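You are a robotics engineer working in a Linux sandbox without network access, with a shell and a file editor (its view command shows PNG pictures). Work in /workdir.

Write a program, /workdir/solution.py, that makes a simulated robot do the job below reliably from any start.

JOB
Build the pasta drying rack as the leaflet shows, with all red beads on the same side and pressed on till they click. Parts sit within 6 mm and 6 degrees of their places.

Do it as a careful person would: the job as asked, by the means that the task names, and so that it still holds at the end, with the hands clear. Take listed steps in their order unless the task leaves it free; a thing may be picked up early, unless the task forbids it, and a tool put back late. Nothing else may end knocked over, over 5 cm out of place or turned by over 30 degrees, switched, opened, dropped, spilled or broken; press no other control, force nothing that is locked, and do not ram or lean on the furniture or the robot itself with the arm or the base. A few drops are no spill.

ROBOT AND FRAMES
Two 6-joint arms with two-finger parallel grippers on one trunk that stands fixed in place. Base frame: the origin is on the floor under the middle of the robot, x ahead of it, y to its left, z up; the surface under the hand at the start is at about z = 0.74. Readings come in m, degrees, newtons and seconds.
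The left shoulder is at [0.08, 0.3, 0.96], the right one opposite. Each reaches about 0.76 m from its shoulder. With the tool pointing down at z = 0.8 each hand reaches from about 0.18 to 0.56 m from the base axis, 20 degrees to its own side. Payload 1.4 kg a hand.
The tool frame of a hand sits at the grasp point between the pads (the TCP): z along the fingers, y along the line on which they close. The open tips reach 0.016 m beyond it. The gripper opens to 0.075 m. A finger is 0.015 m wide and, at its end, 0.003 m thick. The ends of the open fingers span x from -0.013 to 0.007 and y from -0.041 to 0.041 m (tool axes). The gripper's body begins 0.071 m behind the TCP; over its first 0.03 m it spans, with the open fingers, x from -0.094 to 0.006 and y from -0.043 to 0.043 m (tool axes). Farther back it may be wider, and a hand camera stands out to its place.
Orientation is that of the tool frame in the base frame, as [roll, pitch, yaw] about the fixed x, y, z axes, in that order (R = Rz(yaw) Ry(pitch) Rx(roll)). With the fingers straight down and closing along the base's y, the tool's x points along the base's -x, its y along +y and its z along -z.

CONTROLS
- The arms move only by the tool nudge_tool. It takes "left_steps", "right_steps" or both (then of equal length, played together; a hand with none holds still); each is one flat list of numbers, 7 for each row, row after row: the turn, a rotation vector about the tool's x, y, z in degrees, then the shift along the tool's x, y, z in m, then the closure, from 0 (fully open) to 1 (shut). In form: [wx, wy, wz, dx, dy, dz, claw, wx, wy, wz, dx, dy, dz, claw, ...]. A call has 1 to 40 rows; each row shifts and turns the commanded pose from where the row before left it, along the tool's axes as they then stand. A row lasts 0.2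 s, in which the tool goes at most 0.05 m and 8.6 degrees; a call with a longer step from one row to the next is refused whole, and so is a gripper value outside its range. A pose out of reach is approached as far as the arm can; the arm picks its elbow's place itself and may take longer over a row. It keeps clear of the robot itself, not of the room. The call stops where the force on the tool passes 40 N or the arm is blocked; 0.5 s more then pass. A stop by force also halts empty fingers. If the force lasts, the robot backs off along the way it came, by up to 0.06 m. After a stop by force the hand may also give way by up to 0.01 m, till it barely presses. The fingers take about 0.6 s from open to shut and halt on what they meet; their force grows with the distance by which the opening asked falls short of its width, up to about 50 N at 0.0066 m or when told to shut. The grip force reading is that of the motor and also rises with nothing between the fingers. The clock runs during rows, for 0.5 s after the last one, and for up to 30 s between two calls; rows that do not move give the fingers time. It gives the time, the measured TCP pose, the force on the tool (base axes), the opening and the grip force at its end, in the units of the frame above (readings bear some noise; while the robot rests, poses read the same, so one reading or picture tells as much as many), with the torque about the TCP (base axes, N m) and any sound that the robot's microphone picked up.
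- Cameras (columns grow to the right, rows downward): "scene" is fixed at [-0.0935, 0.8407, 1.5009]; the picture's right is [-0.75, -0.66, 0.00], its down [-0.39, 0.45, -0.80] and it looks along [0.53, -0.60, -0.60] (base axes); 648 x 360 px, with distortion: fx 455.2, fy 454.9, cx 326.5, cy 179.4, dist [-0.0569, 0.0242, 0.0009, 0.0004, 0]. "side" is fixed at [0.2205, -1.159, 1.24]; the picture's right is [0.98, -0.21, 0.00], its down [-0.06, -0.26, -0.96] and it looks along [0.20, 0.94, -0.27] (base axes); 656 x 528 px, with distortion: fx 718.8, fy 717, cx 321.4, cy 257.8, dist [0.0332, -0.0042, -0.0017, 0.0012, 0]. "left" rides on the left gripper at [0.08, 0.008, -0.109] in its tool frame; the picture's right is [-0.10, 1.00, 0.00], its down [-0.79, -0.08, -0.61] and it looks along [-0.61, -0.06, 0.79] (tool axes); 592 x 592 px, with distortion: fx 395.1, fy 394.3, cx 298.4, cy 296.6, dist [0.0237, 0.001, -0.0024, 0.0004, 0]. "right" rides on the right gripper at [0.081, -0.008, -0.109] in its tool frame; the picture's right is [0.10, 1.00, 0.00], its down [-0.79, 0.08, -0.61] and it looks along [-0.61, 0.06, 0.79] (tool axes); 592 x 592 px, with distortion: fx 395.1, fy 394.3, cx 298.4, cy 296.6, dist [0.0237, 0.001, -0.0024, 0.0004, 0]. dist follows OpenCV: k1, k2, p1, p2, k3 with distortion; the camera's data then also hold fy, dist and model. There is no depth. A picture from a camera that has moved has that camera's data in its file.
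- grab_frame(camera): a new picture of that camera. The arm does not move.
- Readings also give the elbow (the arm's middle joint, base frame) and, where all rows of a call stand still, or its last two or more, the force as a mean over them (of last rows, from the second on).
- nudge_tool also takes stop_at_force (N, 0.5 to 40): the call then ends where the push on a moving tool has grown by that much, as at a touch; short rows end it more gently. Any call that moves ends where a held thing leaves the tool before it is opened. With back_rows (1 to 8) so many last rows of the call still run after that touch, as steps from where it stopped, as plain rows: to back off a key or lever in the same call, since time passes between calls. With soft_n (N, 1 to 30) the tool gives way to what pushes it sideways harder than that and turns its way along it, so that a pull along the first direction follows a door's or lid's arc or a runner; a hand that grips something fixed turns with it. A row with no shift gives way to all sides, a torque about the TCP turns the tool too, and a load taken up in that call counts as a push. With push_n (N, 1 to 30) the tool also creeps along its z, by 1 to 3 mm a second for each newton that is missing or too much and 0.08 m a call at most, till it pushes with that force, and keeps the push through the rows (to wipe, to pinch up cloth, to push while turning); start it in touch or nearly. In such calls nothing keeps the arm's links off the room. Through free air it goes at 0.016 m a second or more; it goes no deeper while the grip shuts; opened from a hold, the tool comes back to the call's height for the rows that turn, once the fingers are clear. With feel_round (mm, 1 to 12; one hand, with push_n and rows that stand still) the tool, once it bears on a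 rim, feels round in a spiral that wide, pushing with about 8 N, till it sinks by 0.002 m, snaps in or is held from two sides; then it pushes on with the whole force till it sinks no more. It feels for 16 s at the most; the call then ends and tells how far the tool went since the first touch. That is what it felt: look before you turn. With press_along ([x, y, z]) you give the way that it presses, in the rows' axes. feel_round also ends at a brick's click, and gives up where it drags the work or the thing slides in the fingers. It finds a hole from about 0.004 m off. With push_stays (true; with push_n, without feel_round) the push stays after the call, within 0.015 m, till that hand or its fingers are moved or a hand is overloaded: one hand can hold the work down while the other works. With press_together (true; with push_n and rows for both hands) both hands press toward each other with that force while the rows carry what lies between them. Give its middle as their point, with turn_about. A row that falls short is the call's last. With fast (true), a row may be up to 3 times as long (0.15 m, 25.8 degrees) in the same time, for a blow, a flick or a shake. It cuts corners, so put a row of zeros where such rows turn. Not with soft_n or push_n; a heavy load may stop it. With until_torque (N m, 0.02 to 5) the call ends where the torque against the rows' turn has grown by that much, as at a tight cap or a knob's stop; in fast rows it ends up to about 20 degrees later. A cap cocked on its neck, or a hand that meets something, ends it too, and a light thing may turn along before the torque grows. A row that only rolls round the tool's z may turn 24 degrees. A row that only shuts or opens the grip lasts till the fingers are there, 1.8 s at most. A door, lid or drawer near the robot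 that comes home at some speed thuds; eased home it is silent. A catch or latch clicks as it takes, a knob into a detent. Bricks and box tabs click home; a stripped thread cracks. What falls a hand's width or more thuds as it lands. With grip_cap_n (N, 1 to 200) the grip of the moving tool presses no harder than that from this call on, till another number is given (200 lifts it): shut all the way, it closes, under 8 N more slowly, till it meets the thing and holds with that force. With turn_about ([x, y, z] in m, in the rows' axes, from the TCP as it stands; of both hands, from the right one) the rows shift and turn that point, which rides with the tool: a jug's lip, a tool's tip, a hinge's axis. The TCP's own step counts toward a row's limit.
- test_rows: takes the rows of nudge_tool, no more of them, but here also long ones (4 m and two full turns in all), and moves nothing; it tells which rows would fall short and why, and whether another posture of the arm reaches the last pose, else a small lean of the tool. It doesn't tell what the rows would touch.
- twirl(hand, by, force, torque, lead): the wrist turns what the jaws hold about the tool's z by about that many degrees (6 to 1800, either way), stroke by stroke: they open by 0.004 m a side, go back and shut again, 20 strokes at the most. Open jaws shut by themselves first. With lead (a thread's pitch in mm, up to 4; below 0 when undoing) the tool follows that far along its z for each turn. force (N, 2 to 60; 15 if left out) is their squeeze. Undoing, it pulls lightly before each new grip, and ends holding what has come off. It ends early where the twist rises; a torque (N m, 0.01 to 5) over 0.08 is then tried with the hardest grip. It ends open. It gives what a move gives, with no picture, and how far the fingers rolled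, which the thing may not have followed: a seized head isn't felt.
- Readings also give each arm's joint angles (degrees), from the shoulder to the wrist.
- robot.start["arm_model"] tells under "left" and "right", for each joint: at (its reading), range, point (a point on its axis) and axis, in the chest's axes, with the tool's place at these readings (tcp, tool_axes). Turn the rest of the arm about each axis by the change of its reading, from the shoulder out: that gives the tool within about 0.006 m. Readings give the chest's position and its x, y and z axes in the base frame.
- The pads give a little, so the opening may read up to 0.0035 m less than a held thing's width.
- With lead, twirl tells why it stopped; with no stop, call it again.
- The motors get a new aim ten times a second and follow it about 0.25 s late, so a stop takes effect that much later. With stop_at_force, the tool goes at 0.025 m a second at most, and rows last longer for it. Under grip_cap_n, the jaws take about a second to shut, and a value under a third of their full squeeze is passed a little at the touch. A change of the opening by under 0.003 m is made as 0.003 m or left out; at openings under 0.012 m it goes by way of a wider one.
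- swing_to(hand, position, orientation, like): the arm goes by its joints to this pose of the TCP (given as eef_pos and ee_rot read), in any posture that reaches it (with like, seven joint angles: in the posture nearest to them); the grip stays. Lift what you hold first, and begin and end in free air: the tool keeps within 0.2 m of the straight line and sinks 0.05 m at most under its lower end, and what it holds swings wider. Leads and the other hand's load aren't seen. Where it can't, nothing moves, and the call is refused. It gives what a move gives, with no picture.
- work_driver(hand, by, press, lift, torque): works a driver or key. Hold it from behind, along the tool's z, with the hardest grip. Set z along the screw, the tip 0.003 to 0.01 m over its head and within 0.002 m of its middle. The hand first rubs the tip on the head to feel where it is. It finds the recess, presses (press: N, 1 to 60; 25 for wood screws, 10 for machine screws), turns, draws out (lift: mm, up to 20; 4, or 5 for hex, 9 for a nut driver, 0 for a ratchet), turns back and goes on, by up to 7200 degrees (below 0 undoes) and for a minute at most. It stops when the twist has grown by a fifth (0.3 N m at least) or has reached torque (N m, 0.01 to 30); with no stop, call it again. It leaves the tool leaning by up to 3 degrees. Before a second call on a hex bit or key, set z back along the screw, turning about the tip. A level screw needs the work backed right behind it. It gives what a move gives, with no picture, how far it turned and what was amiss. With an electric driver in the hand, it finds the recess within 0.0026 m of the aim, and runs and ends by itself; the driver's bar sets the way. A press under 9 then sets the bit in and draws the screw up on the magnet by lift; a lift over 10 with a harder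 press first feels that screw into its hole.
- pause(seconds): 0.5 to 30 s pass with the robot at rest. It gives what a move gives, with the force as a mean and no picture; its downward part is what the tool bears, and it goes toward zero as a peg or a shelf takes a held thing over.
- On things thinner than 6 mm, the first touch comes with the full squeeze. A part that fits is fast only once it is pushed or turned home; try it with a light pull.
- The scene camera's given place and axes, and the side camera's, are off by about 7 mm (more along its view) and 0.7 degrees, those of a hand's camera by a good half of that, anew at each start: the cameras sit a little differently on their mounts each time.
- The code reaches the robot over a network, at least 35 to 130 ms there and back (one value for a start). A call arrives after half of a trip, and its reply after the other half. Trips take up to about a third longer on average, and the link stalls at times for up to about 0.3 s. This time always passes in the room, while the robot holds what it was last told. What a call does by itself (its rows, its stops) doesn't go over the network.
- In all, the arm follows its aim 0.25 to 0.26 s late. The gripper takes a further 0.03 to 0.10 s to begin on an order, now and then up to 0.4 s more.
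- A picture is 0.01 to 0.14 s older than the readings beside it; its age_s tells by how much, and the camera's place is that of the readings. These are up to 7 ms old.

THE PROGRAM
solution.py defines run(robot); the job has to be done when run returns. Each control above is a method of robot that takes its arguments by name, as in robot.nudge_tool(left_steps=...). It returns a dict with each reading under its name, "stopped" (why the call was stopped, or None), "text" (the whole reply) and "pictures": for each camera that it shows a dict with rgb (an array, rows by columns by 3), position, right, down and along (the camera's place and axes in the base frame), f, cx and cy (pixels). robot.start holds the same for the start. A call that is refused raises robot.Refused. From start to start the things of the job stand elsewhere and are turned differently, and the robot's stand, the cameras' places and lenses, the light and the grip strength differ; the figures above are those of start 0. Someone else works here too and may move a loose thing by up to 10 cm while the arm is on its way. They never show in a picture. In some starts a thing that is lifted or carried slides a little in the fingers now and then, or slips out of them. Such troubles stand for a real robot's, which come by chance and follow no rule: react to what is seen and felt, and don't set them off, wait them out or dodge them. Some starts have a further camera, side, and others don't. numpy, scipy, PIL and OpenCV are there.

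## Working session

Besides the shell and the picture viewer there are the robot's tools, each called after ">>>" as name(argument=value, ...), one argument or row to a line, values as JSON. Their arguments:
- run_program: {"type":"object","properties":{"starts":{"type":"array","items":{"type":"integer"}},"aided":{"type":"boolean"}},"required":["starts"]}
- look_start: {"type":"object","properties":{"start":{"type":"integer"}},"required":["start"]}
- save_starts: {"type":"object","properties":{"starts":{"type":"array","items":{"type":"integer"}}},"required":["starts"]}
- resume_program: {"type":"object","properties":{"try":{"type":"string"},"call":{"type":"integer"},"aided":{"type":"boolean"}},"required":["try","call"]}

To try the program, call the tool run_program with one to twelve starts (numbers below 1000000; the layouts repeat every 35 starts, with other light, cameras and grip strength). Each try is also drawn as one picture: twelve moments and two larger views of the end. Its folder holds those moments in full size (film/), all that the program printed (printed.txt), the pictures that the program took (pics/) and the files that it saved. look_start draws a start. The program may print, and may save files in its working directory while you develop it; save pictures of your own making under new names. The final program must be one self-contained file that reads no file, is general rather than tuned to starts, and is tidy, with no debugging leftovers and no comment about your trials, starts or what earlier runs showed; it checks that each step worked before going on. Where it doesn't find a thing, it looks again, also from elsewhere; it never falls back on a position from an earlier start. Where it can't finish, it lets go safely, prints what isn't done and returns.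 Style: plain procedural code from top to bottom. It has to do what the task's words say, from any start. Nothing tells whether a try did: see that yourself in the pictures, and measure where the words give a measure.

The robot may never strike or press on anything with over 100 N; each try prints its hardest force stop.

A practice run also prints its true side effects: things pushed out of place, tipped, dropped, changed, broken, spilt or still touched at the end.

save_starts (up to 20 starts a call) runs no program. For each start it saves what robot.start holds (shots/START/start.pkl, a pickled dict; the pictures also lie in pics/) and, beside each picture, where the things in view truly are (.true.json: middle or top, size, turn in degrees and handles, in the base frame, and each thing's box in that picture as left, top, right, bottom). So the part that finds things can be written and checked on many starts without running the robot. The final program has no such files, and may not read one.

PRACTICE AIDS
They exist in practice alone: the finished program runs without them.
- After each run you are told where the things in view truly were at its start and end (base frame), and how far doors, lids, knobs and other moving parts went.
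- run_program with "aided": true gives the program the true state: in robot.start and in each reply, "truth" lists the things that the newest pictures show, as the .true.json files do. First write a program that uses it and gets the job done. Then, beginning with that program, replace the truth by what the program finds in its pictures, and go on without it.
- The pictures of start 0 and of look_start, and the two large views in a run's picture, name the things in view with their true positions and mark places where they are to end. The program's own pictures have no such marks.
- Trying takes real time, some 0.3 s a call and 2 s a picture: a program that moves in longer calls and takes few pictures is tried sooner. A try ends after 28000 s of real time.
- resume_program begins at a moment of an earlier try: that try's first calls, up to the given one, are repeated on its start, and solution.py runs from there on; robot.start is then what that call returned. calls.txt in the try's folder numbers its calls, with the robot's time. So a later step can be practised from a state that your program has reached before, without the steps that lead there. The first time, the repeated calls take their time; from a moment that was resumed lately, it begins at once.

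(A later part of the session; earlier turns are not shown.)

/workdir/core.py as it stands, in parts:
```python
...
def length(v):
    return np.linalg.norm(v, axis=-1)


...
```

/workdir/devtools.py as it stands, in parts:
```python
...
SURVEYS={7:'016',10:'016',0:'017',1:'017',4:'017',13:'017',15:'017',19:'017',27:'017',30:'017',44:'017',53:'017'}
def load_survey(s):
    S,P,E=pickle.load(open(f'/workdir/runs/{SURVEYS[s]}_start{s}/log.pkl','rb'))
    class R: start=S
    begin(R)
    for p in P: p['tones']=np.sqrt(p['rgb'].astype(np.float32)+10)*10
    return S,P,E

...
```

View /workdir/tmp/m.png

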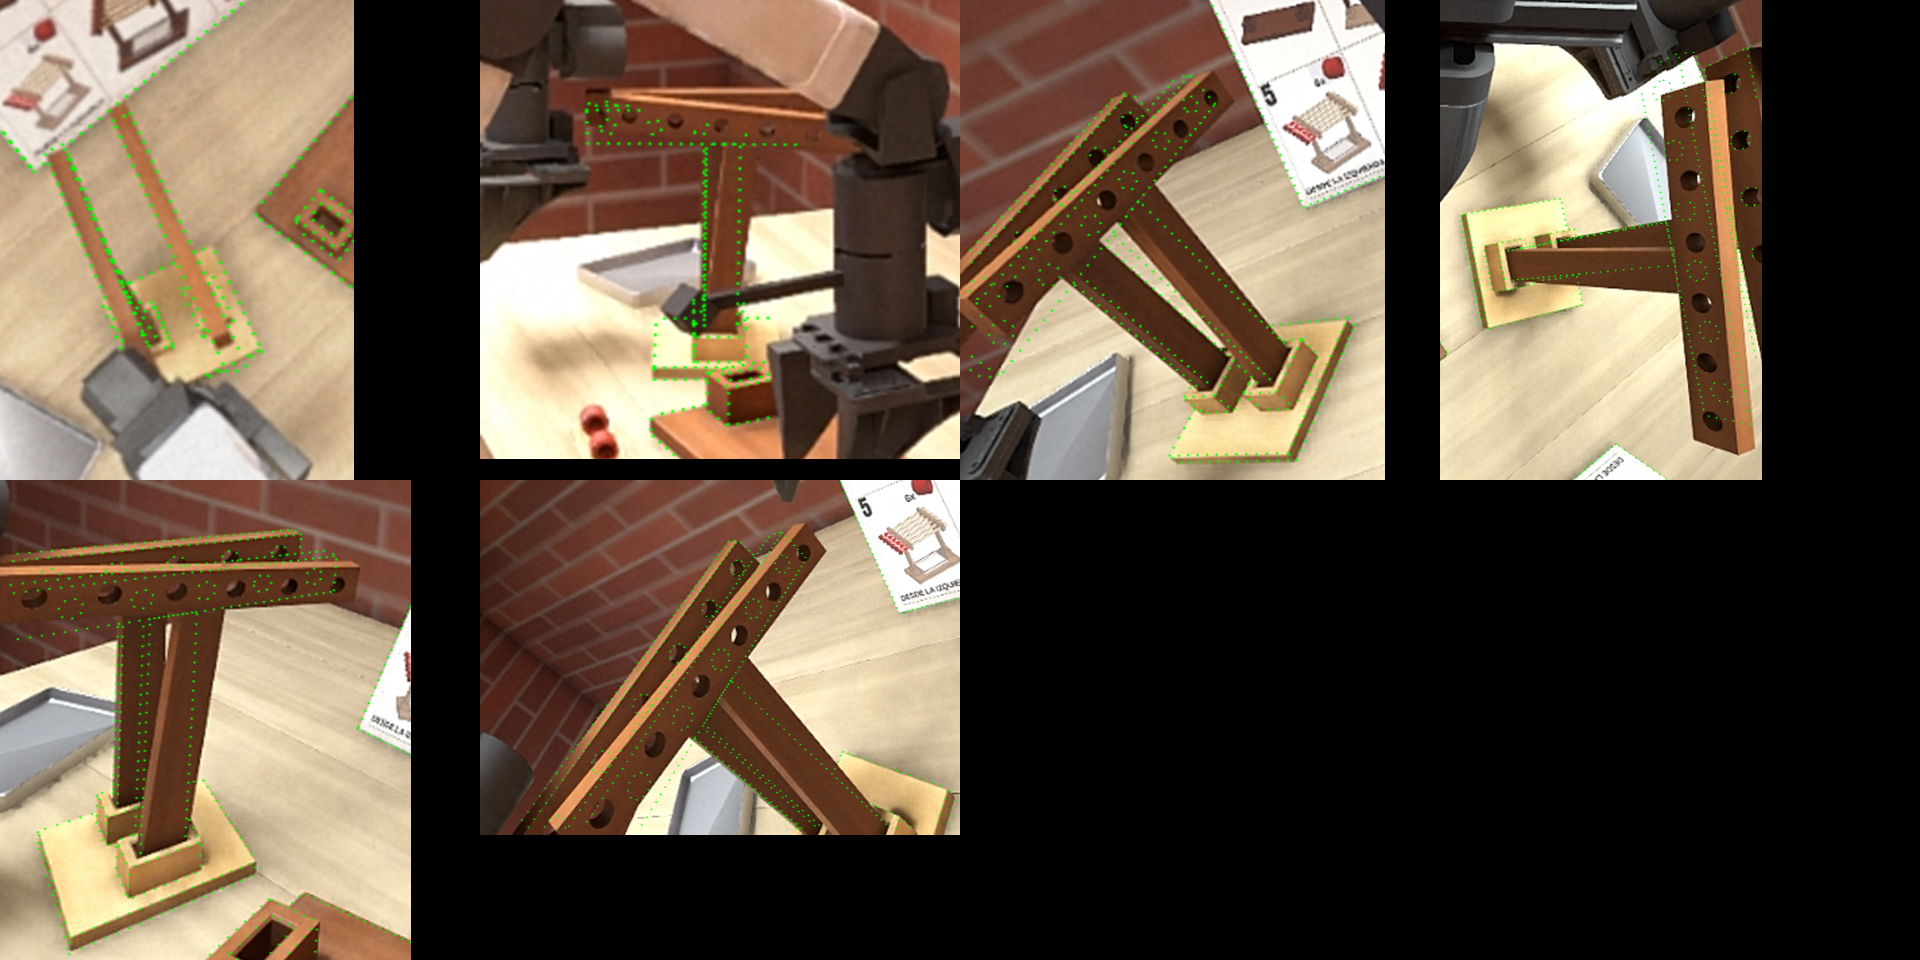

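```bash
cd /workdir && cat > t2.py <<'EOF'
from devtools import *
for s in SURVEYS:
    S,P,E=load_survey(s);o=[]
    for t in S['truth']:
        c=[e for e in E if e['name']==t['name']]
        if not c: continue
        e=min(c,key=lambda e:length(np.array(e['centre'])-t['centre']));d=length(np.array(e['centre'])-t['centre'])
        if d>.002: o.append((t['name'],round(d*1000),t['yaw'],e['yaw']))
    for p in P[1:]:
        if p['camera'][0]=='s': continue
    print(s,o,len(S['truth']),len(E))
EOF
python t2.py; head -12 runs/017_start0/calls.txt | cut -c1-200; tail -3 runs/017_start0/calls.txt | cut -c1-200; cat runs/017_start0/printed.txt | head -20
```

```text
7 [] 16 16
10 [('rack upright', 2, -94.0, -94.0)] 16 16
0 [] 16 16
1 [] 16 16
4 [] 16 16
13 [] 16 16
15 [] 16 16
19 [] 16 16
27 [] 16 16
30 [] 16 16
44 [] 16 16
53 [] 16 16
1 0.1 s grab_frame
2 0.2 s grab_frame
3 0.3 s grab_frame
4 1.4 s nudge_tool
5 5.8 s nudge_tool
6 5.9 s grab_frame
7 10.6 s nudge_tool
8 10.7 s grab_frame
9 17.9 s nudge_tool
10 18.0 s grab_frame
11 25.9 s nudge_tool
12 26.0 s grab_frame
62 144.9 s nudge_tool
63 146.1 s nudge_tool
64 147.3 s nudge_tool
```

```bash
cd /workdir && ls && wc -l src/*.py && cat build.sh && cat src/a_geometry.py src/b_arms.py src/c_belief.py
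```

```text
__pycache__
build.sh
bundle.py
cal1.py
cal2.py
cal3.py
cal4.py
cal5.py
cal6.py
cal7.py
coll.py
core.py
dev.py
devtools.py
kin.py
kin0.py
mont.py
pics
plot.py
refit.py
runs
shots
solution.py
src
start0
sub.py
survey.py
t.py
t2.py
t3.py
tmp
vis0.py
zoom.py
  105 src/a_geometry.py
   95 src/b_arms.py
  170 src/c_belief.py
   76 src/d_shapes.py
   74 src/e_room.py
  215 src/f_vision.py
  135 src/g_motion.py
   51 src/h_travel.py
  154 src/i_finding.py
 1075 total
#!/bin/bash
cd /workdir; cat src/[a-z]_*.py | sed -e :a -e '/^\n*$/{$d;N;ba' -e '}' > core.py
"""Builds the pasta drying rack: foot, uprights, tray, rods, beads.

A Kalman filter holds the poses of all things together with the errors of the arms and cameras.
It is fed by fitting the edges of the things' shapes to pictures. Lengths are in m, joint angles in
degrees, poses are 4 x 4 matrices, and twists are (shift, turn in rad).
"""
import itertools
import math

import cv2
import numpy as np
from scipy.spatial import ConvexHull
from scipy.spatial.transform import Rotation

MM = 0.001
DEG = math.pi / 180
TABLE = 0.74
HANDS = ('left', 'right')
OTHER = {'left': 'right', 'right': 'left'}

state = {}      # robot, last reply, covariance, random numbers
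arms = {}       # per hand: readings, command, estimated errors
frames = {}     # per thing and camera: parent, pose in the parent, place in the covariance, shape


class Failed(Exception):
    """A step did not work."""


# ---------------------------------------------------------------- geometry

def shift(x, y, z):
    return np.array([[1, 0, 0, x], [0, 1, 0, y], [0, 0, 1, z], [0, 0, 0, 1.0]])


def rot_x(angle):
    c, s = math.cos(angle * DEG), math.sin(angle * DEG)
    return np.array([[1, 0, 0, 0], [0, c, -s, 0], [0, s, c, 0], [0, 0, 0, 1]])


def rot_y(angle):
    c, s = math.cos(angle * DEG), math.sin(angle * DEG)
    return np.array([[c, 0, s, 0], [0, 1, 0, 0], [-s, 0, c, 0], [0, 0, 0, 1]])


def rot_z(angle):
    c, s = math.cos(angle * DEG), math.sin(angle * DEG)
    return np.array([[c, -s, 0, 0], [s, c, 0, 0], [0, 0, 1, 0], [0, 0, 0, 1]])


def pose(rotation, position):
    out = np.eye(4)
    out[:3, :3], out[:3, 3] = rotation, position
    return out


def inverse(T):
    return pose(T[:3, :3].T, -T[:3, :3].T @ T[:3, 3])


def apply(T, points):
    return np.asarray(points) @ T[:3, :3].T + T[:3, 3]


def length(v):
    return np.linalg.norm(v, axis=-1)


def unit(v):
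    return np.asarray(v) / (length(v)[..., None] + 1e-12)


def from_twist(twist):
    return pose(cv2.Rodrigues(np.array(twist[3:], float))[0], twist[:3])


def twist_of(T):
    return np.r_[T[:3, 3], Rotation.from_matrix(T[:3, :3]).as_rotvec()]


def adjoint(T):
    """Turns a twist in the frame T into one in the frame that T is given in."""
    x, y, z = T[:3, 3]
    out = np.zeros((6, 6))
    out[:3, :3] = out[3:, 3:] = T[:3, :3]
    out[:3, 3:] = np.array([[0, -z, y], [z, 0, -x], [-y, x, 0]]) @ T[:3, :3]
    return out


def spread(mm, degrees):
    """Six tolerances or deviations, from one or three in mm and one or three in degrees."""
    return np.r_[np.ones(3) * mm * MM, np.ones(3) * degrees * DEG]


def heading(T):
    return math.atan2(T[1, 0], T[0, 0]) / DEG


def on_table(x, y, yaw, height=0.0):
    return shift(x, y, TABLE + height) @ rot_z(yaw)


DOWN = rot_y(180)


# ---------------------------------------------------------------- the arms' kinematics

SHOULDER = {'left': shift(0.06, 0.3, 0.96), 'right': shift(0.06, -0.3, 0.96)}
FLANGE = shift(0.1663, 0, -0.044) @ rot_y(90)
LIMITS = np.array([[-148, -88, 2, -88, -88, -118], [148, 118, 175, 88, 88, 118]])
MASSES = ((1, 1.47, (0, 0, 0.132)), (2, 0.98, (0.122, 0, 0.03)), (3, 0.87, (0.066, 0, 0)), (5, 0.7, (0.075, 0, 0)))
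STIFFNESS = np.array([80, 80, 80, 10, 10, 10]) * DEG        # N m per degree
BACKLASH = np.array([0.2, 0, 0, 0, 0.09, 0.09])


def mount(hand, as_read):
    return SHOULDER[hand] if as_read else frames[hand + ' mount']['pose']


def links(hand, q, as_read=False):
    """Frames of the joints (base, shoulder, elbow, wrist pitch, wrist yaw, roll) and of the tool."""
    out = [mount(hand, as_read) @ rot_z(q[0])]
    out.append(out[-1] @ shift(0.02, 0, 0) @ rot_y(q[1]))
    out.append(out[-1] @ shift(0, 0, 0.264) @ rot_y(q[2] - 90))
    out.append(out[-1] @ shift(0.245, 0, 0.06) @ rot_y(q[3]))
    out.append(out[-1] @ shift(0.074, 0, 0) @ rot_z(q[4]))
    out.append(out[-1] @ rot_x(q[5]))
    out.append(out[-1] @ FLANGE)
    return np.array(out)


def tool_at(hand, q, as_read=False):
    return links(hand, q, as_read)[6]


def screws(chain):
    """The twist of each joint, as columns."""
    axes = chain[np.arange(6), :3, [2, 1, 1, 1, 2, 0]]
    return np.vstack([np.cross(chain[:6, :3, 3], axes).T, axes.T])


def joints_for(hand, T, as_read=False):
    """Joint angles for a tool pose, and how far they are from any limit (degrees, or mm of reach)."""
    last = inverse(mount(hand, as_read)) @ T @ inverse(FLANGE)
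    base = math.atan2(last[1, 3], last[0, 3]) / DEG
    last = rot_z(-base) @ last
    yaw = math.asin(np.clip(last[1, 0], -1, 1)) / DEG
    pitch = math.atan2(-last[2, 0], last[0, 0])
    roll = math.atan2(-last[1, 2], last[1, 1]) / DEG
    x, z = last[0, 3] - 0.02 - 0.074 * math.cos(pitch), last[2, 3] + 0.074 * math.sin(pitch)
    upper, fore = 0.264, math.hypot(0.245, 0.06)
    bend = math.acos(np.clip((x * x + z * z - upper ** 2 - fore ** 2) / (2 * upper * fore), -1, 1))
    shoulder = (math.atan2(x, z) - math.atan2(fore * math.sin(bend), upper + fore * math.cos(bend))) / DEG
    elbow = (bend + math.atan2(0.06, 0.245)) / DEG
    q = np.array([base, shoulder, elbow, (pitch / DEG - shoulder - elbow + 270) % 360 - 180, yaw, roll])
    return q, min((q - LIMITS[0]).min(), (LIMITS[1] - q).min(), (upper + fore - math.hypot(x, z)) / MM)


def read_pose(reply, hand):
    return pose(Rotation.from_euler('xyz', reply[hand + '_ee_rot'], degrees=True).as_matrix(), reply[hand + '_eef_pos'])


def read_joints(reply, hand):
    """Joint angles, made finer than they are read by also using the tool's and the elbow's places."""
    a, side = reply[hand + '_joint angles'], 1 if hand == 'right' else -1
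    q = np.array([side * a[0], a[1], a[3], a[4], side * (90 - a[5]), side * a[6]])
    chain = links(hand, q, True)
    twists, scale = screws(chain), spread(0.1, 0.04)
    tool = adjoint(inverse(chain[6])) @ twists / scale[:, None]
    elbow = (adjoint(shift(*-chain[2, :3, 3])) @ twists)[:3] * [1, 1, 0, 0, 0, 0] / scale[0]
    misses = np.r_[twist_of(inverse(chain[6]) @ read_pose(reply, hand)) / scale,
                   (reply[hand + '_elbow'] - chain[2, :3, 3]) / scale[0], np.zeros(6)]
    return q + np.linalg.lstsq(np.vstack([tool, elbow, np.eye(6) / scale[3]]), misses, rcond=None)[0] / DEG


def torques(hand, q):
    """Joint torques from the arm's own weight, and from the load on the tool."""
    chain = links(hand, q)
    twists, own = screws(chain), np.zeros(6)
    for joint, mass, middle in MASSES:
        x, y, _ = apply(chain[joint], middle)
        own[:joint + 1] += twists[:, :joint + 1].T @ [0, 0, -1, -y, x, 0] * mass * 9.81
    point, force = arms[hand]['load']
    return own, twists.T @ np.r_[force, np.cross(apply(chain[6], point), force)]


def error_terms(hand, q):
    """How the joints' true angles depend on the arm's errors: offsets, passing errors, flex."""
    torque = sum(torques(hand, q))
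    return np.c_[np.eye(6), np.eye(6), torque * [1, 1, 1, 0, 0, 0], torque * [0, 0, 0, 1, 1, 1]]


def joint_errors(hand, q):
    return error_terms(hand, q) @ arms[hand]['errors'] + arms[hand]['slack']


def true_joints(hand):
    return arms[hand]['q'] + joint_errors(hand, arms[hand]['q'])


# ---------------------------------------------------------------- the belief about arms, cameras and things

PASSING = np.array([0.05, 0.05, 0.05, 0.1, 0.15, 0.1])      # deviation of the joints' passing errors


def grow_belief(deviations):
    """Makes room for more unknowns and tells where they are."""
    count = len(state['cov'])
    place = slice(count, count + len(deviations))
    state['cov'] = np.pad(state['cov'], (0, len(deviations)))
    state['cov'][place, place] = np.diag(np.square(deviations))
    return place


def put(name, parent, T, deviations, shape=None):
    """Sets a frame's pose in its parent (a frame, a hand or None) and forgets what was known of it."""
    if name not in frames:
        frames[name] = {'place': grow_belief(deviations), 'shape': shape}
    frames[name].update(parent=parent, pose=T, lost=False)
    state['cov'][frames[name]['place']] = state['cov'][:, frames[name]['place']] = 0
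    loosen(name, deviations)


def loosen(name, deviations, about=np.eye(4)):
    """Allows for a frame having moved by so much, in the axes of a frame given in its own."""
    place, moves = frames[name]['place'], adjoint(about) * deviations
    state['cov'][place, place] += moves @ moves.T


def linearised(name):
    """The pose of a frame or hand in the base frame, and its twist as a function of the unknowns."""
    if name is None or name in HANDS:
        J = np.zeros((6, len(state['cov'])))
        if name is None:
            return np.eye(4), J
        chain = links(name, true_joints(name))
        J[:, arms[name]['place']] = screws(chain) @ error_terms(name, arms[name]['q']) * DEG
        return chain[6], J + linearised(name + ' mount')[1]
    T, J = linearised(frames[name]['parent'])
    T = T @ frames[name]['pose']
    J[:, frames[name]['place']] += adjoint(T)
    return T, J


def where(name):
    if name is None:
        return np.eye(4)
    if name in HANDS:
        return tool_at(name, true_joints(name))
    return where(frames[name]['parent']) @ frames[name]['pose']


def relative(name, other):
    """The pose of a frame in another, and its twist in its own axes as a function of the unknowns."""
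    (T, J), (U, K) = linearised(name), linearised(other)
    return inverse(U) @ T, adjoint(inverse(T)) @ (J - K)


def doubt(name, other, point=np.eye(4)):
    """Deviations of a frame fixed on one thing, relative to another thing."""
    H = adjoint(inverse(point)) @ relative(name, other)[1]
    return np.sqrt(np.diag(H @ state['cov'] @ H.T))


def attach(name, parent):
    """Lets a frame ride on another parent from now on."""
    T, H = relative(name, parent)
    change = np.eye(len(state['cov']))
    change[frames[name]['place']] = H
    state['cov'] = change @ state['cov'] @ change.T
    frames[name].update(parent=parent, pose=T)


def correct(step):
    for arm in arms.values():
        arm['errors'] = arm['errors'] + step[arm['place']]
    for frame in frames.values():
        frame['pose'] = frame['pose'] @ from_twist(step[frame['place']])


def insist(name, other, T, deviations, point=np.eye(4)):
    """Takes in that a frame fixed on a thing lies at T in another thing, within so much."""
    now, H = relative(name, other)
    miss = -twist_of(inverse(T) @ now @ point)
    H = adjoint(inverse(point)) @ H
    turn = (inverse(T) @ now @ point)[:3, :3]
    H = np.vstack([turn @ H[:3], turn @ H[3:]])
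    gain = state['cov'] @ H.T @ np.linalg.inv(H @ state['cov'] @ H.T + np.diag(np.square(deviations)))
    correct(gain @ miss)
    state['cov'] = state['cov'] - gain @ H @ state['cov']


def snapshot():
    return state['cov'].copy(), *({name: dict(entry) for name, entry in table.items()} for table in (arms, frames))


def restore(saved):
    state['cov'] = saved[0].copy()
    for table, entries in zip((arms, frames), saved[1:]):
        table.clear()
        table.update({name: dict(entry) for name, entry in entries.items()})


def carrier(name):
    """The hand that a frame rides on, or None."""
    while name is not None and name not in HANDS:
        name = frames[name]['parent']
    return name


def things():
    return [name for name, frame in frames.items() if frame['shape'] and not frame['lost']]


def posture():
    return {hand: (arm['q'], arm['slack'], arm['width']) for hand, arm in arms.items()}


def set_posture(new):
    """Tells the belief where the arms are, or were for a picture. Joints that moved have new passing errors."""
    for hand, arm in arms.items():
        moved = abs(new[hand][0] - arm['q'])
        arm['q'], arm['slack'], arm['width'] = new[hand]
        keep = np.exp(-np.maximum(moved - 0.04, 0) / [0.5, 3, 3, 3, 1.5, 1.5] - 0.01)
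        passing = np.arange(6, 12) + arm['place'].start
        arm['errors'] = arm['errors'] * np.r_[np.ones(6), keep, 1, 1]
        state['cov'][passing] *= keep[:, None]
        state['cov'][:, passing] *= keep
        state['cov'][passing, passing] += (1 - keep ** 2) * PASSING ** 2


def take_readings(reply):
    state['reply'], new = reply, {}
    for hand, arm in arms.items():
        q = read_joints(reply, hand)
        moved, pull = q - arm['q'], joints_for(hand, arm['command'], True)[0] - q
        slack = np.where(abs(moved) > 0.6, -BACKLASH * np.clip(pull / 0.15, -1, 1), arm['slack'] - moved)
        new[hand] = q, slack.clip(-BACKLASH, BACKLASH), reply[hand + '_width']
    set_posture(new)


def begin(robot):
    start = robot.start
    arms.clear()
    frames.clear()
    state.update(robot=robot, reply=start, cov=np.zeros((0, 0)), random=np.random.default_rng(0), lenses={})
    for hand in HANDS:
        arms[hand] = {'q': read_joints(start, hand), 'command': read_pose(start, hand), 'closure': 0.0,
                      'width': start[hand + '_width'], 'slack': np.zeros(6), 'load': (np.zeros(3), np.zeros(3)),
                      'errors': np.r_[np.zeros(12), 0.03, 0.15],
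                      'place': grow_belief(np.r_[0.45, 0.15, 0.15, 2.3, 2.3, 2.3, PASSING, 0.01, 0.25])}
        put(hand + ' mount', None, SHOULDER[hand], spread([1.6, 1.6, 1], [0.17, 0.17, 0]))
        # The readings are zeroed in the home posture: there the offsets turn the tool but don't shift it.
        home = shift(0.4, SHOULDER[hand][1, 3], 0.88)
        shifts = (adjoint(inverse(home)) @ screws(links(hand, joints_for(hand, home @ DOWN)[0])))[:3] * DEG
        change = np.eye(len(state['cov']))
        change[frames[hand + ' mount']['place'], arms[hand]['place']][:3, :6] = -shifts
        state['cov'] = change @ state['cov'] @ change.T
    for camera, picture in start['pictures'].items():
        u, _, v = np.linalg.svd(np.column_stack([picture['right'], picture['down'], picture['along']]))
        T = pose(u @ v, picture['position'])
        state['lenses'][camera] = {key: picture[key] for key in ('f', 'cx', 'cy')}
        state['lenses'][camera].update(fy=picture.get('fy', picture['f']), dist=picture.get('dist', np.zeros(5)),
                                       size=picture['rgb'].shape[1::-1])
        if camera in HANDS:
            put(camera + ' camera', camera, inverse(read_pose(start, camera)) @ T, spread([2.9, 2.9, 6], 0.33))
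        else:
            put(camera + ' camera', None, T, spread([7, 7, 12], 0.7))
```

```bash
cd /workdir && cat src/d_shapes.py src/e_room.py src/f_vision.py
```

```text
# ---------------------------------------------------------------- shapes (given in mm)
# A shape is a list of parts. A part has edges (two ends, the normals of two faces, whether it is a
# crease) and, if it is a solid, the planes of its convex hull and a block around it.

def solid(corners, is_round=False, crease=60):
    corners = np.array(corners, float) * MM
    hull, edges = ConvexHull(corners), []
    for face, ends in enumerate(hull.simplices):
        for skip, neighbour in enumerate(hull.neighbors[face]):
            a, b = hull.equations[face, :3], hull.equations[neighbour, :3]
            if neighbour > face and a @ b < 1 - 1e-7:
                edges.append(np.r_[corners[np.delete(ends, skip)].ravel(), a, b, a @ b < math.cos(crease * DEG)])
    low, high = corners.min(0), corners.max(0)
    return {'edges': np.array(edges), 'planes': np.unique(hull.equations.round(7), axis=0),
            'middle': (low + high) / 2, 'half': (high - low) / 2, 'round': is_round}


def slab(x, y, levels):
    """A solid with a rectangular section around x, y; levels are (z, half length, half width)."""
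    return solid([(x + i * a, y + j * b, z) for z, a, b in levels for i in (-1, 1) for j in (-1, 1)])


def block(x, y, half_x, half_y, low, high):
    return slab(x, y, [(low, half_x, half_y), (high, half_x, half_y)])


def circle(x, radius, y=0, z=0):
    return [(x, y + radius * math.cos(a), z + radius * math.sin(a)) for a in np.arange(24) * math.pi / 12]


def turned(profile):
    """A solid turned about the x axis; the profile is a list of (x, radius)."""
    return solid([point for x, radius in profile for point in circle(x, radius)], True, 50)


def rim(corners, normal):
    """A closed line on a face, such as the mouth of a hole."""
    corners = np.array(corners, float) * MM
    return {'edges': np.array([np.r_[a, b, normal, normal, 1] for a, b in zip(corners, np.roll(corners, -1, 0))])}


def rectangle(x, half_x, half_y, z):
    return rim([(x + i * half_x, j * half_y, z) for i, j in ((1, 1), (1, -1), (-1, -1), (-1, 1))], [0, 0, 1])


SOCKET, SOCKET_TOP, PLATE_TOP = 105, 52, 18
HOLES, HOLE_HEIGHT, BAR_HALF = (-100, -60, -20, 20, 60, 100), 215, 8
ROD_TIP, HEAD_HALF, BEAD_HALF = 250, 10, 10.5

FOOT = [slab(0, 0, [(0, 134.3, 73.7), (16.8, 134.3, 73.7), (PLATE_TOP, 133.1, 72.5)])]
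FOOT += [block(x, 0, 19.3, 26.2, PLATE_TOP, SOCKET_TOP) for x in (-SOCKET, SOCKET)]
FOOT += [rectangle(x, 10, 16.7, SOCKET_TOP) for x in (-SOCKET, SOCKET)]
UPRIGHT = [block(0, 0, 7.8, 14.8, 0, 200.2), block(0, 0, BAR_HALF, 118, 200.2, 229.8)]
UPRIGHT += [rim(circle(side * BAR_HALF, 6.5, y, HOLE_HEIGHT), [side, 0, 0]) for y in HOLES for side in (-1, 1)]
ROD = [turned([(-HEAD_HALF, 6.8), (-5.5, 11.4), (9.3, 11.4), (HEAD_HALF, 10.7)]),
       turned([(HEAD_HALF, 5.9), (ROD_TIP - 1.2, 5.9), (ROD_TIP - 0.2, 4.9)])]
BEAD = [turned([(-10.3, 7), (-5.6, 11.4), (9.9, 11.4), (BEAD_HALF, 10.8)]), rim(circle(10, 6.2), [1, 0, 0])]
TRAY = [dict(block(0, 0, 78, 55, 0, 18), edges=np.zeros((0, 13))),
        rim([(math.copysign(72, math.cos(a)) + 6 * math.cos(a), math.copysign(49, math.sin(a)) + 6 * math.sin(a), 18)
             for a in np.add.outer(np.arange(4) * 90, [1, 30, 60, 89]).ravel() * DEG], [0, 0, 1])]
HOLDER = [block(0, 0, 61.8, 59.7, 0, 11.5)] + [block(x, 0, 16.8, 23.6, 11.5, 36) for x in (-32, 32)]
CRADLE = [block(0, 0, 90.5, 120.5, 0, 4)] + [block(x, 0, 6, 120.5, 4, 20) for x in (-80, 80)]
STRIP = [block(0, 0, 160, 16, 0, 5)]
LEAFLET = [block(0.5, 0, 0.5, 209.5, 2, 301), dict(block(90, 0, 89, 209.5, 2, 200), edges=np.zeros((0, 13)))]

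FINGER = ((16, -6, 3), (7, -11, 4), (0, -15, 6), (-10, -23, 9), (-20, -31, 13), (-30, -40, 16), (-40, -50, 20),
          (-48, -66, 23), (-56, -94, 26), (-71, -94, 26))       # z, least x and thickness, in the tool's frame
HAND_BODY = [block(-44, 0, 52, 46, -110, -67), block(-44, 0, 33, 33, -200, -110)]
FINGERS = {side: [solid([(x, side * y, z) for z, least, thick in levels for x in (least - 2, 8) for y in (-1, thick + 2)])
                  for levels in (FINGER[:7], FINGER[6:])] for side in (-1, 1)}


def solids(shape):
    return [part for part in shape if 'planes' in part]


# ---------------------------------------------------------------- keeping clear of things

ROOM = [block(500, 0, 1500, 1500, 0, 740), block(0, 0, 160, 440, 835, 900), block(-50, 0, 50, 50, 900, 1700)]


def hand_balls(width):
    """Balls (x, y, z, radius) that fill the gripper and its camera, in the tool's frame."""
    balls = [(x, side * (width / 2 / MM + y), z, 1) for z, least, thick in FINGER for side in (-1, 1)
             for x in np.linspace(least, 6, min((6 - least) // 7 + 1, 6)) for y in ((1, thick - 1) if z <= 0 else (1.5,))]
    balls += [(x, y, z, 12) for x in np.linspace(-84, -4, 5) for y in np.linspace(-33, 33, 4) for z in (-79, -95)]
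    balls += [(-44, 0, z, 33) for z in range(-110, -210, -20)]
    balls += [(x, 0, -125, 9) for x in range(0, 80, 15)] + [(88, 0, -120, 23)]
    return np.array(balls) * MM


def moved_balls(T, balls):
    return np.c_[apply(T, balls[:, :3]), balls[:, 3]]


def shape_balls(shape):
    balls = []
    for part in solids(shape):
        radius = part['half'].min()
        axes = [np.linspace(radius - half, half - radius, int((half - radius) / 0.008 + 1.7)) for half in part['half']]
        balls += [np.r_[part['middle'] + point, radius] for point in itertools.product(*axes)]
    return np.array(balls)


def tool_balls(hand, width=None):
    """Balls of the gripper and of what it holds."""
    balls = [hand_balls(arms[hand]['width'] if width is None else width)]
    for name in things():
        if carrier(name) == hand:
            balls.append(moved_balls(inverse(where(hand)) @ where(name), shape_balls(frames[name]['shape'])))
    return np.vstack(balls)


def link_balls(chain):
    shoulder, elbow, wrist = chain[1:4, :3, 3]
    balls = [np.r_[apply(chain[3], [0.074, 0, 0.065]), 0.04], np.r_[wrist, 0.042]]
    balls += [np.r_[elbow + (wrist - elbow) * share, 0.045] for share in np.linspace(0, 0.85, 7)]
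    return np.array(balls + [np.r_[shoulder + (elbow - shoulder) * share, 0.05] for share in (0.5, 0.75)])


def arm_balls(hand, q, tool):
    chain = links(hand, q)
    return np.vstack([moved_balls(chain[6], tool), link_balls(chain)])


def obstacles(hand, ignore=(), other=True):
    """Blocks of all that the hand must not touch, and the balls of the other arm."""
    placed = [(np.eye(4), part) for part in ROOM]
    for name in things():
        if carrier(name) != hand and name not in ignore:
            placed += [(where(name), part) for part in solids(frames[name]['shape'])]
    second = OTHER[hand]
    return {'into': np.array([inverse(T @ shift(*part['middle'])) for T, part in placed]),
            'half': np.array([part['half'] for _, part in placed]),
            'round': np.array([part['round'] for _, part in placed]),
            'arm': arm_balls(second, true_joints(second), hand_balls(arms[second]['width']))[::-2] if other else None}


def clearance(balls, around):
    local = balls[:, :3] @ around['into'][:, :3, :3].transpose(0, 2, 1) + around['into'][:, None, :3, 3]
    local[around['round'], :, 1] = length(local[around['round'], :, 1:])
    local[around['round'], :, 2] = 0
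    outside = abs(local) - around['half'][:, None]
    gap = (length(outside.clip(0)) + outside.max(2).clip(None, 0) - balls[:, 3]).min()
    if around['arm'] is not None:
        mine, theirs = balls[::-2], around['arm']
        gap = min(gap, (length(mine[:, None, :3] - theirs[:, :3]) - mine[:, 3:] - theirs[:, 3]).min() - 0.02)
    return gap


# ---------------------------------------------------------------- fitting shapes to pictures

def take_picture(camera, reply=None):
    rgb = (reply or state['robot'].grab_frame(camera=camera))['pictures'][camera]['rgb']
    return {'camera': camera + ' camera', 'lens': state['lenses'][camera], 'rgb': rgb, 'posture': posture(),
            'tones': np.sqrt(rgb.astype(np.float32) + 10) * 10}


def hues(picture):
    """The picture without its light and shade, for the shiny tray."""
    logs = np.log(picture['rgb'].astype(np.float32) + 10)
    return dict({key: picture[key] for key in ('camera', 'lens', 'rgb', 'posture')},
                tones=cv2.GaussianBlur(logs - logs.mean(2, keepdims=True), (0, 0), 0.8) * 150)


def project(lens, points):
    depth = np.maximum(points[..., 2], 1e-3)
    x, y = (points[..., 0] / depth).clip(-1.5, 1.5), (points[..., 1] / depth).clip(-1.5, 1.5)
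    k1, k2, p1, p2, k3 = lens['dist']
    r = x * x + y * y
    gain = 1 + r * (k1 + r * (k2 + r * k3))
    return np.stack([lens['f'] * (x * gain + 2 * p1 * x * y + p2 * (r + 2 * x * x)) + lens['cx'],
                     lens['fy'] * (y * gain + p1 * (r + 2 * y * y) + 2 * p2 * x * y) + lens['cy']], -1)


def in_picture(lens, pixels):
    return ((pixels > 4) & (pixels < np.array(lens['size']) - 5)).all(-1)


def hand_screens(T, width):
    fingers = [(T @ shift(0, side * width / 2, 0), part) for side in (-1, 1) for part in FINGERS[side]]
    return fingers + [(T, part) for part in HAND_BODY]


def robot_screens(hands=HANDS):
    """The parts of the robot that can hide things: solids with their poses, and balls."""
    placed = [entry for hand in hands for entry in hand_screens(where(hand), arms[hand]['width'])]
    placed += [(np.eye(4), part) for part in ROOM[1:]]
    balls = [link_balls(links(hand, true_joints(hand))) for hand in hands]
    return placed, np.vstack([np.zeros((0, 4))] + balls)


def screens_of(names):
    return [(where(name), part) for name in names for part in solids(frames[name]['shape'])]


def behind_balls(points, eye, balls):
    rays, centres = points - eye, balls[:, :3] - eye
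    share = (rays @ centres.T / (rays * rays).sum(1)[:, None]).clip(0, 1)
    return length(share[..., None] * rays[:, None] - centres) < balls[:, 3]


def hidden(points, eye, placed, balls=np.zeros((0, 4))):
    out = behind_balls(points, eye, balls).any(1)
    if not placed:
        return out
    bounds = np.array([np.r_[apply(T, part['middle']), length(part['half'])] for T, part in placed])
    for (T, part), near in zip(placed, behind_balls(points, eye, bounds).T):
        near &= ~out
        if near.any():
            normals = part['planes'][:, :3] @ T[:3, :3].T
            height = (points[near] - T[:3, 3]) @ normals.T + part['planes'][:, 3] + 3e-4
            rise = (eye - points[near]) @ normals.T
            share = -height / np.where(abs(rise) < 1e-9, 1e-9, rise)
            out[near] = np.where(rise < 0, share, 0).max(1).clip(0) < np.where(rise >= 0, share, 1).min(1).clip(None, 1)
    return out


def edge_points(shape, T, lens, gap=4):
    """Points on the outline and creases of a shape at T in the camera, and the edges' directions there."""
    edges, eye = np.vstack([part['edges'] for part in shape]), inverse(T)[:3, 3]
    first, second = (((eye - edges[:, :3]) * edges[:, i:i + 3]).sum(1) > 0 for i in (6, 9))
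    edges = edges[(first != second) | (first & (edges[:, 12] > 0))]
    if not len(edges):
        return np.zeros((0, 3)), np.zeros((0, 3))
    along, ray = edges[:, 3:6] - edges[:, :3], (edges[:, :3] + edges[:, 3:6]) / 2 - eye
    ends = np.cumsum(np.r_[0, length(np.cross(along, ray)) / (ray * ray).sum(1) * lens['f']])
    marks = np.interp(np.arange(0.1, ends[-1], max(gap, ends[-1] / 700)), ends, np.arange(len(ends)))
    index = marks.astype(int)
    return edges[index, :3] + (marks - index)[:, None] * along[index], unit(along[index])


def edge_pixels(lens, T, points, directions):
    """Pixels of edge points, the edges' normals there, and how the pixels move with the thing's twist."""
    pixels = project(lens, apply(T, points))
    slopes = np.stack([(project(lens, apply(T, points + step * 1e-5)) - pixels) / 1e-5 for step in np.eye(3)], -1)
    tangents = unit(np.einsum('nak,nk->na', slopes, directions))
    return pixels, tangents[:, ::-1] * [-1, 1], np.concatenate([slopes, np.cross(points[:, None], slopes)], 2)


def visible_edges(picture, poses, rest, balls):
    """For things at poses in the camera: their edge points that nothing hides."""
    camera, out = where(picture['camera']), {}
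    placed = rest + [(camera @ T, part) for name, T in poses.items() for part in solids(frames[name]['shape'])]
    for name, T in poses.items():
        points, directions = edge_points(frames[name]['shape'], T, picture['lens'])
        seen = in_picture(picture['lens'], project(picture['lens'], apply(T, points)))
        seen[seen] = ~hidden(apply(camera @ T, points[seen]), camera[:3, 3], placed, balls)
        if seen.sum() >= 8:
            out[name] = points[seen], directions[seen]
    return out


def nearest_edges(picture, pixels, normals, reach):
    """How far along each normal the likeliest edge lies, and how strong it is."""
    if 'sharp' not in picture:
        picture['sharp'] = cv2.GaussianBlur(picture['tones'], (0, 0), 0.7)
    steps, profile = np.arange(-reach - 1, reach + 1.01, 0.5), 0
    for aside in (-1.5, 0, 1.5):
        at = ((pixels + aside * normals[:, ::-1] * [-1, 1])[:, None] + steps[:, None] * normals[:, None]).astype(np.float32)
        profile = profile + cv2.remap(picture['sharp'], at, None, cv2.INTER_LINEAR, borderMode=cv2.BORDER_REPLICATE) / 3
    slope = length(profile[:, 2:] - profile[:, :-2])
    before, here, after, steps = slope[:, :-2], slope[:, 1:-1], slope[:, 2:], steps[2:-2]
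    score = np.where((here >= before) & (here > after) & (here > 2), np.sqrt(here) * np.exp(-(steps / reach) ** 2), 0)
    best = np.arange(len(pixels)), score.argmax(1)
    a, b, c = before[best], here[best], after[best]
    return steps[best[1]] + 0.25 * (a - c) / np.minimum(a - 2 * b + c, -1e-6), np.where(score[best] > 0, b, 0)


def edge_maps(picture, blur):
    """At half size, for eight directions of the normal: how much of an edge there is near each pixel."""
    if blur not in picture:
        if blur == 0:
            soft = cv2.GaussianBlur(picture['tones'], (0, 0), 1.2)
            x, y = (cv2.Sobel(soft, cv2.CV_32F, i, 1 - i, scale=0.125) for i in (1, 0))
            xx, xy, yy = (cv2.resize(cv2.transform(v, np.ones((1, 3))), None, fx=0.5, fy=0.5, interpolation=cv2.INTER_AREA)
                          for v in (x * x, x * y, y * y))
            across = [np.sqrt(abs(xx * math.cos(a) ** 2 + xy * math.sin(2 * a) + yy * math.sin(a) ** 2))
                      for a in np.arange(8) * math.pi / 8]
            picture[0] = np.array([across[i] - across[i - 4] - 0.3 for i in range(8)]).clip(0, 3) / 3
        else:
            picture[blur] = np.array([cv2.GaussianBlur(layer, (0, 0), blur / 2) for layer in edge_maps(picture, 0)])
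    return picture[blur]


def rough_fit(picture, pixels, normals, slopes, within):
    """Searches the unknowns (each of deviation 1) for the place where most edges agree, coarse to fine."""
    keep = state['random'].permutation(len(pixels))[:260]
    pixels, normals, slopes = pixels[keep], normals[keep], slopes[keep]
    sizes, axes = np.linalg.eigh(np.einsum('nam,nak->mk', slopes, slopes) / len(pixels))
    sizes, slopes = np.sqrt(sizes.clip(1e-6)), (slopes @ axes).astype(np.float32)
    layer = np.round(np.arctan2(normals[:, 1], normals[:, 0]) * 8 / math.pi).astype(int) % 8
    best, searched = np.zeros((1, len(sizes))), np.zeros(len(sizes), bool)
    for blur in (6, 3, 3, 1.5, 1.5):
        if blur < min(sizes.max(), within):
            wanted = sizes > blur / 2
            reach = np.where(searched, np.minimum(1, blur * 1.2 / sizes), np.minimum(1.3, within / sizes)) * wanted
            tries = np.repeat(best, (1500 if searched.any() else 4000) // len(best), 0)
            tries = np.vstack([best, tries + state['random'].normal(size=tries.shape) * reach]).astype(np.float32)
            maps = edge_maps(picture, blur)
            x, y = (((pixels[:, i] + 0.5 + tries @ slopes[:, i].T) / 2).astype(int).clip(0, maps.shape[2 - i] - 1) for i in (0, 1))
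            score = maps[layer, y, x].mean(1) * (1 - 0.006 * (tries ** 2).sum(1))
            best, searched = tries[np.argsort(-score)[:20]], searched | wanted
    return axes @ best[0]


def fit(picture, names, within=100):
    """Fits things to a picture within what the belief allows. Tells the share of each one's edges that
    are found, and gives the step of the unknowns and the loss of covariance that the fit stands for."""
    names = [name for name in names if not frames[name]['lost']]
    if not names:
        return {}, None, None
    links_to = [relative(name, picture['camera']) for name in names]
    H = np.vstack([J for _, J in links_to])
    sizes, axes = np.linalg.eigh(H @ state['cov'] @ H.T)
    sizes = np.sqrt(sizes.clip(1e-12))
    moves = dict(zip(names, (axes * sizes).reshape(len(names), 6, -1)))
    robot, balls = robot_screens()
    rest = robot + screens_of(name for name in things() if name not in names)
    found = np.zeros(len(sizes))
    for reach in (0, 5, 3, 2, 1.5, 1.5):
        poses = {name: T @ from_twist(moves[name] @ found) for name, (T, _) in zip(names, links_to)}
        if reach in (0, 5, 2):
            edges = visible_edges(picture, poses, rest, balls)
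        if not edges:
            return {}, None, None
        parts = [edge_pixels(picture['lens'], poses[name], *edges[name]) for name in edges]
        pixels, normals = (np.vstack([part[i] for part in parts]) for i in (0, 1))
        slopes = np.vstack([part[2] @ moves[name] for part, name in zip(parts, edges)])
        owner = np.repeat(np.arange(len(parts)), [len(part[0]) for part in parts])
        if reach == 0:
            found = rough_fit(picture, pixels, normals, slopes, within)
            continue
        offset, strength = nearest_edges(picture, pixels, normals, reach)
        slopes, step = np.einsum('na,nam->nm', normals, slopes), np.zeros(len(found))
        trust = (np.minimum(strength, 8) / 8) ** 2 / (0.6 ** 2 * np.maximum(1, np.bincount(owner) / 20))[owner]
        for width in (reach / 2, reach / 3, reach / 4, reach / 4):
            weight = trust / (1 + ((offset - slopes @ step) / width) ** 2)
            information = slopes.T @ (slopes * weight[:, None]) + np.eye(len(found))
            step = np.linalg.solve(information, slopes.T @ (weight * offset) - found)
        found = found + step
    agrees = (abs(offset - slopes @ step) < 0.7) & (strength > 0)
    shares = {name: (agrees[owner == i].mean(), (owner == i).sum()) for i, name in enumerate(edges)}
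    gain = state['cov'] @ H.T @ (axes / sizes)
    return shares, gain @ found, gain @ (np.eye(len(found)) - np.linalg.inv(information)) @ gain.T


def overall(shares):
    return sum(share * count for share, count in shares.values()) / (sum(count for _, count in shares.values()) + 5)


def observe(picture, names, least=0.5, within=100):
    """Takes what a picture shows of these things into the belief. Gives the shares of the first fit."""
    shares, step, loss = fit(picture, names, within)
    good = [name for name, (share, _) in shares.items() if share >= least]
    if overall(shares) < least - 0.1:
        return {name: (0, count) for name, (_, count) in shares.items()}
    if good and len(good) < len(shares):
        shares.update(observe(picture, good, least, within))
    elif good:
        correct(step)
        state['cov'] = state['cov'] - loss
    return shares
```

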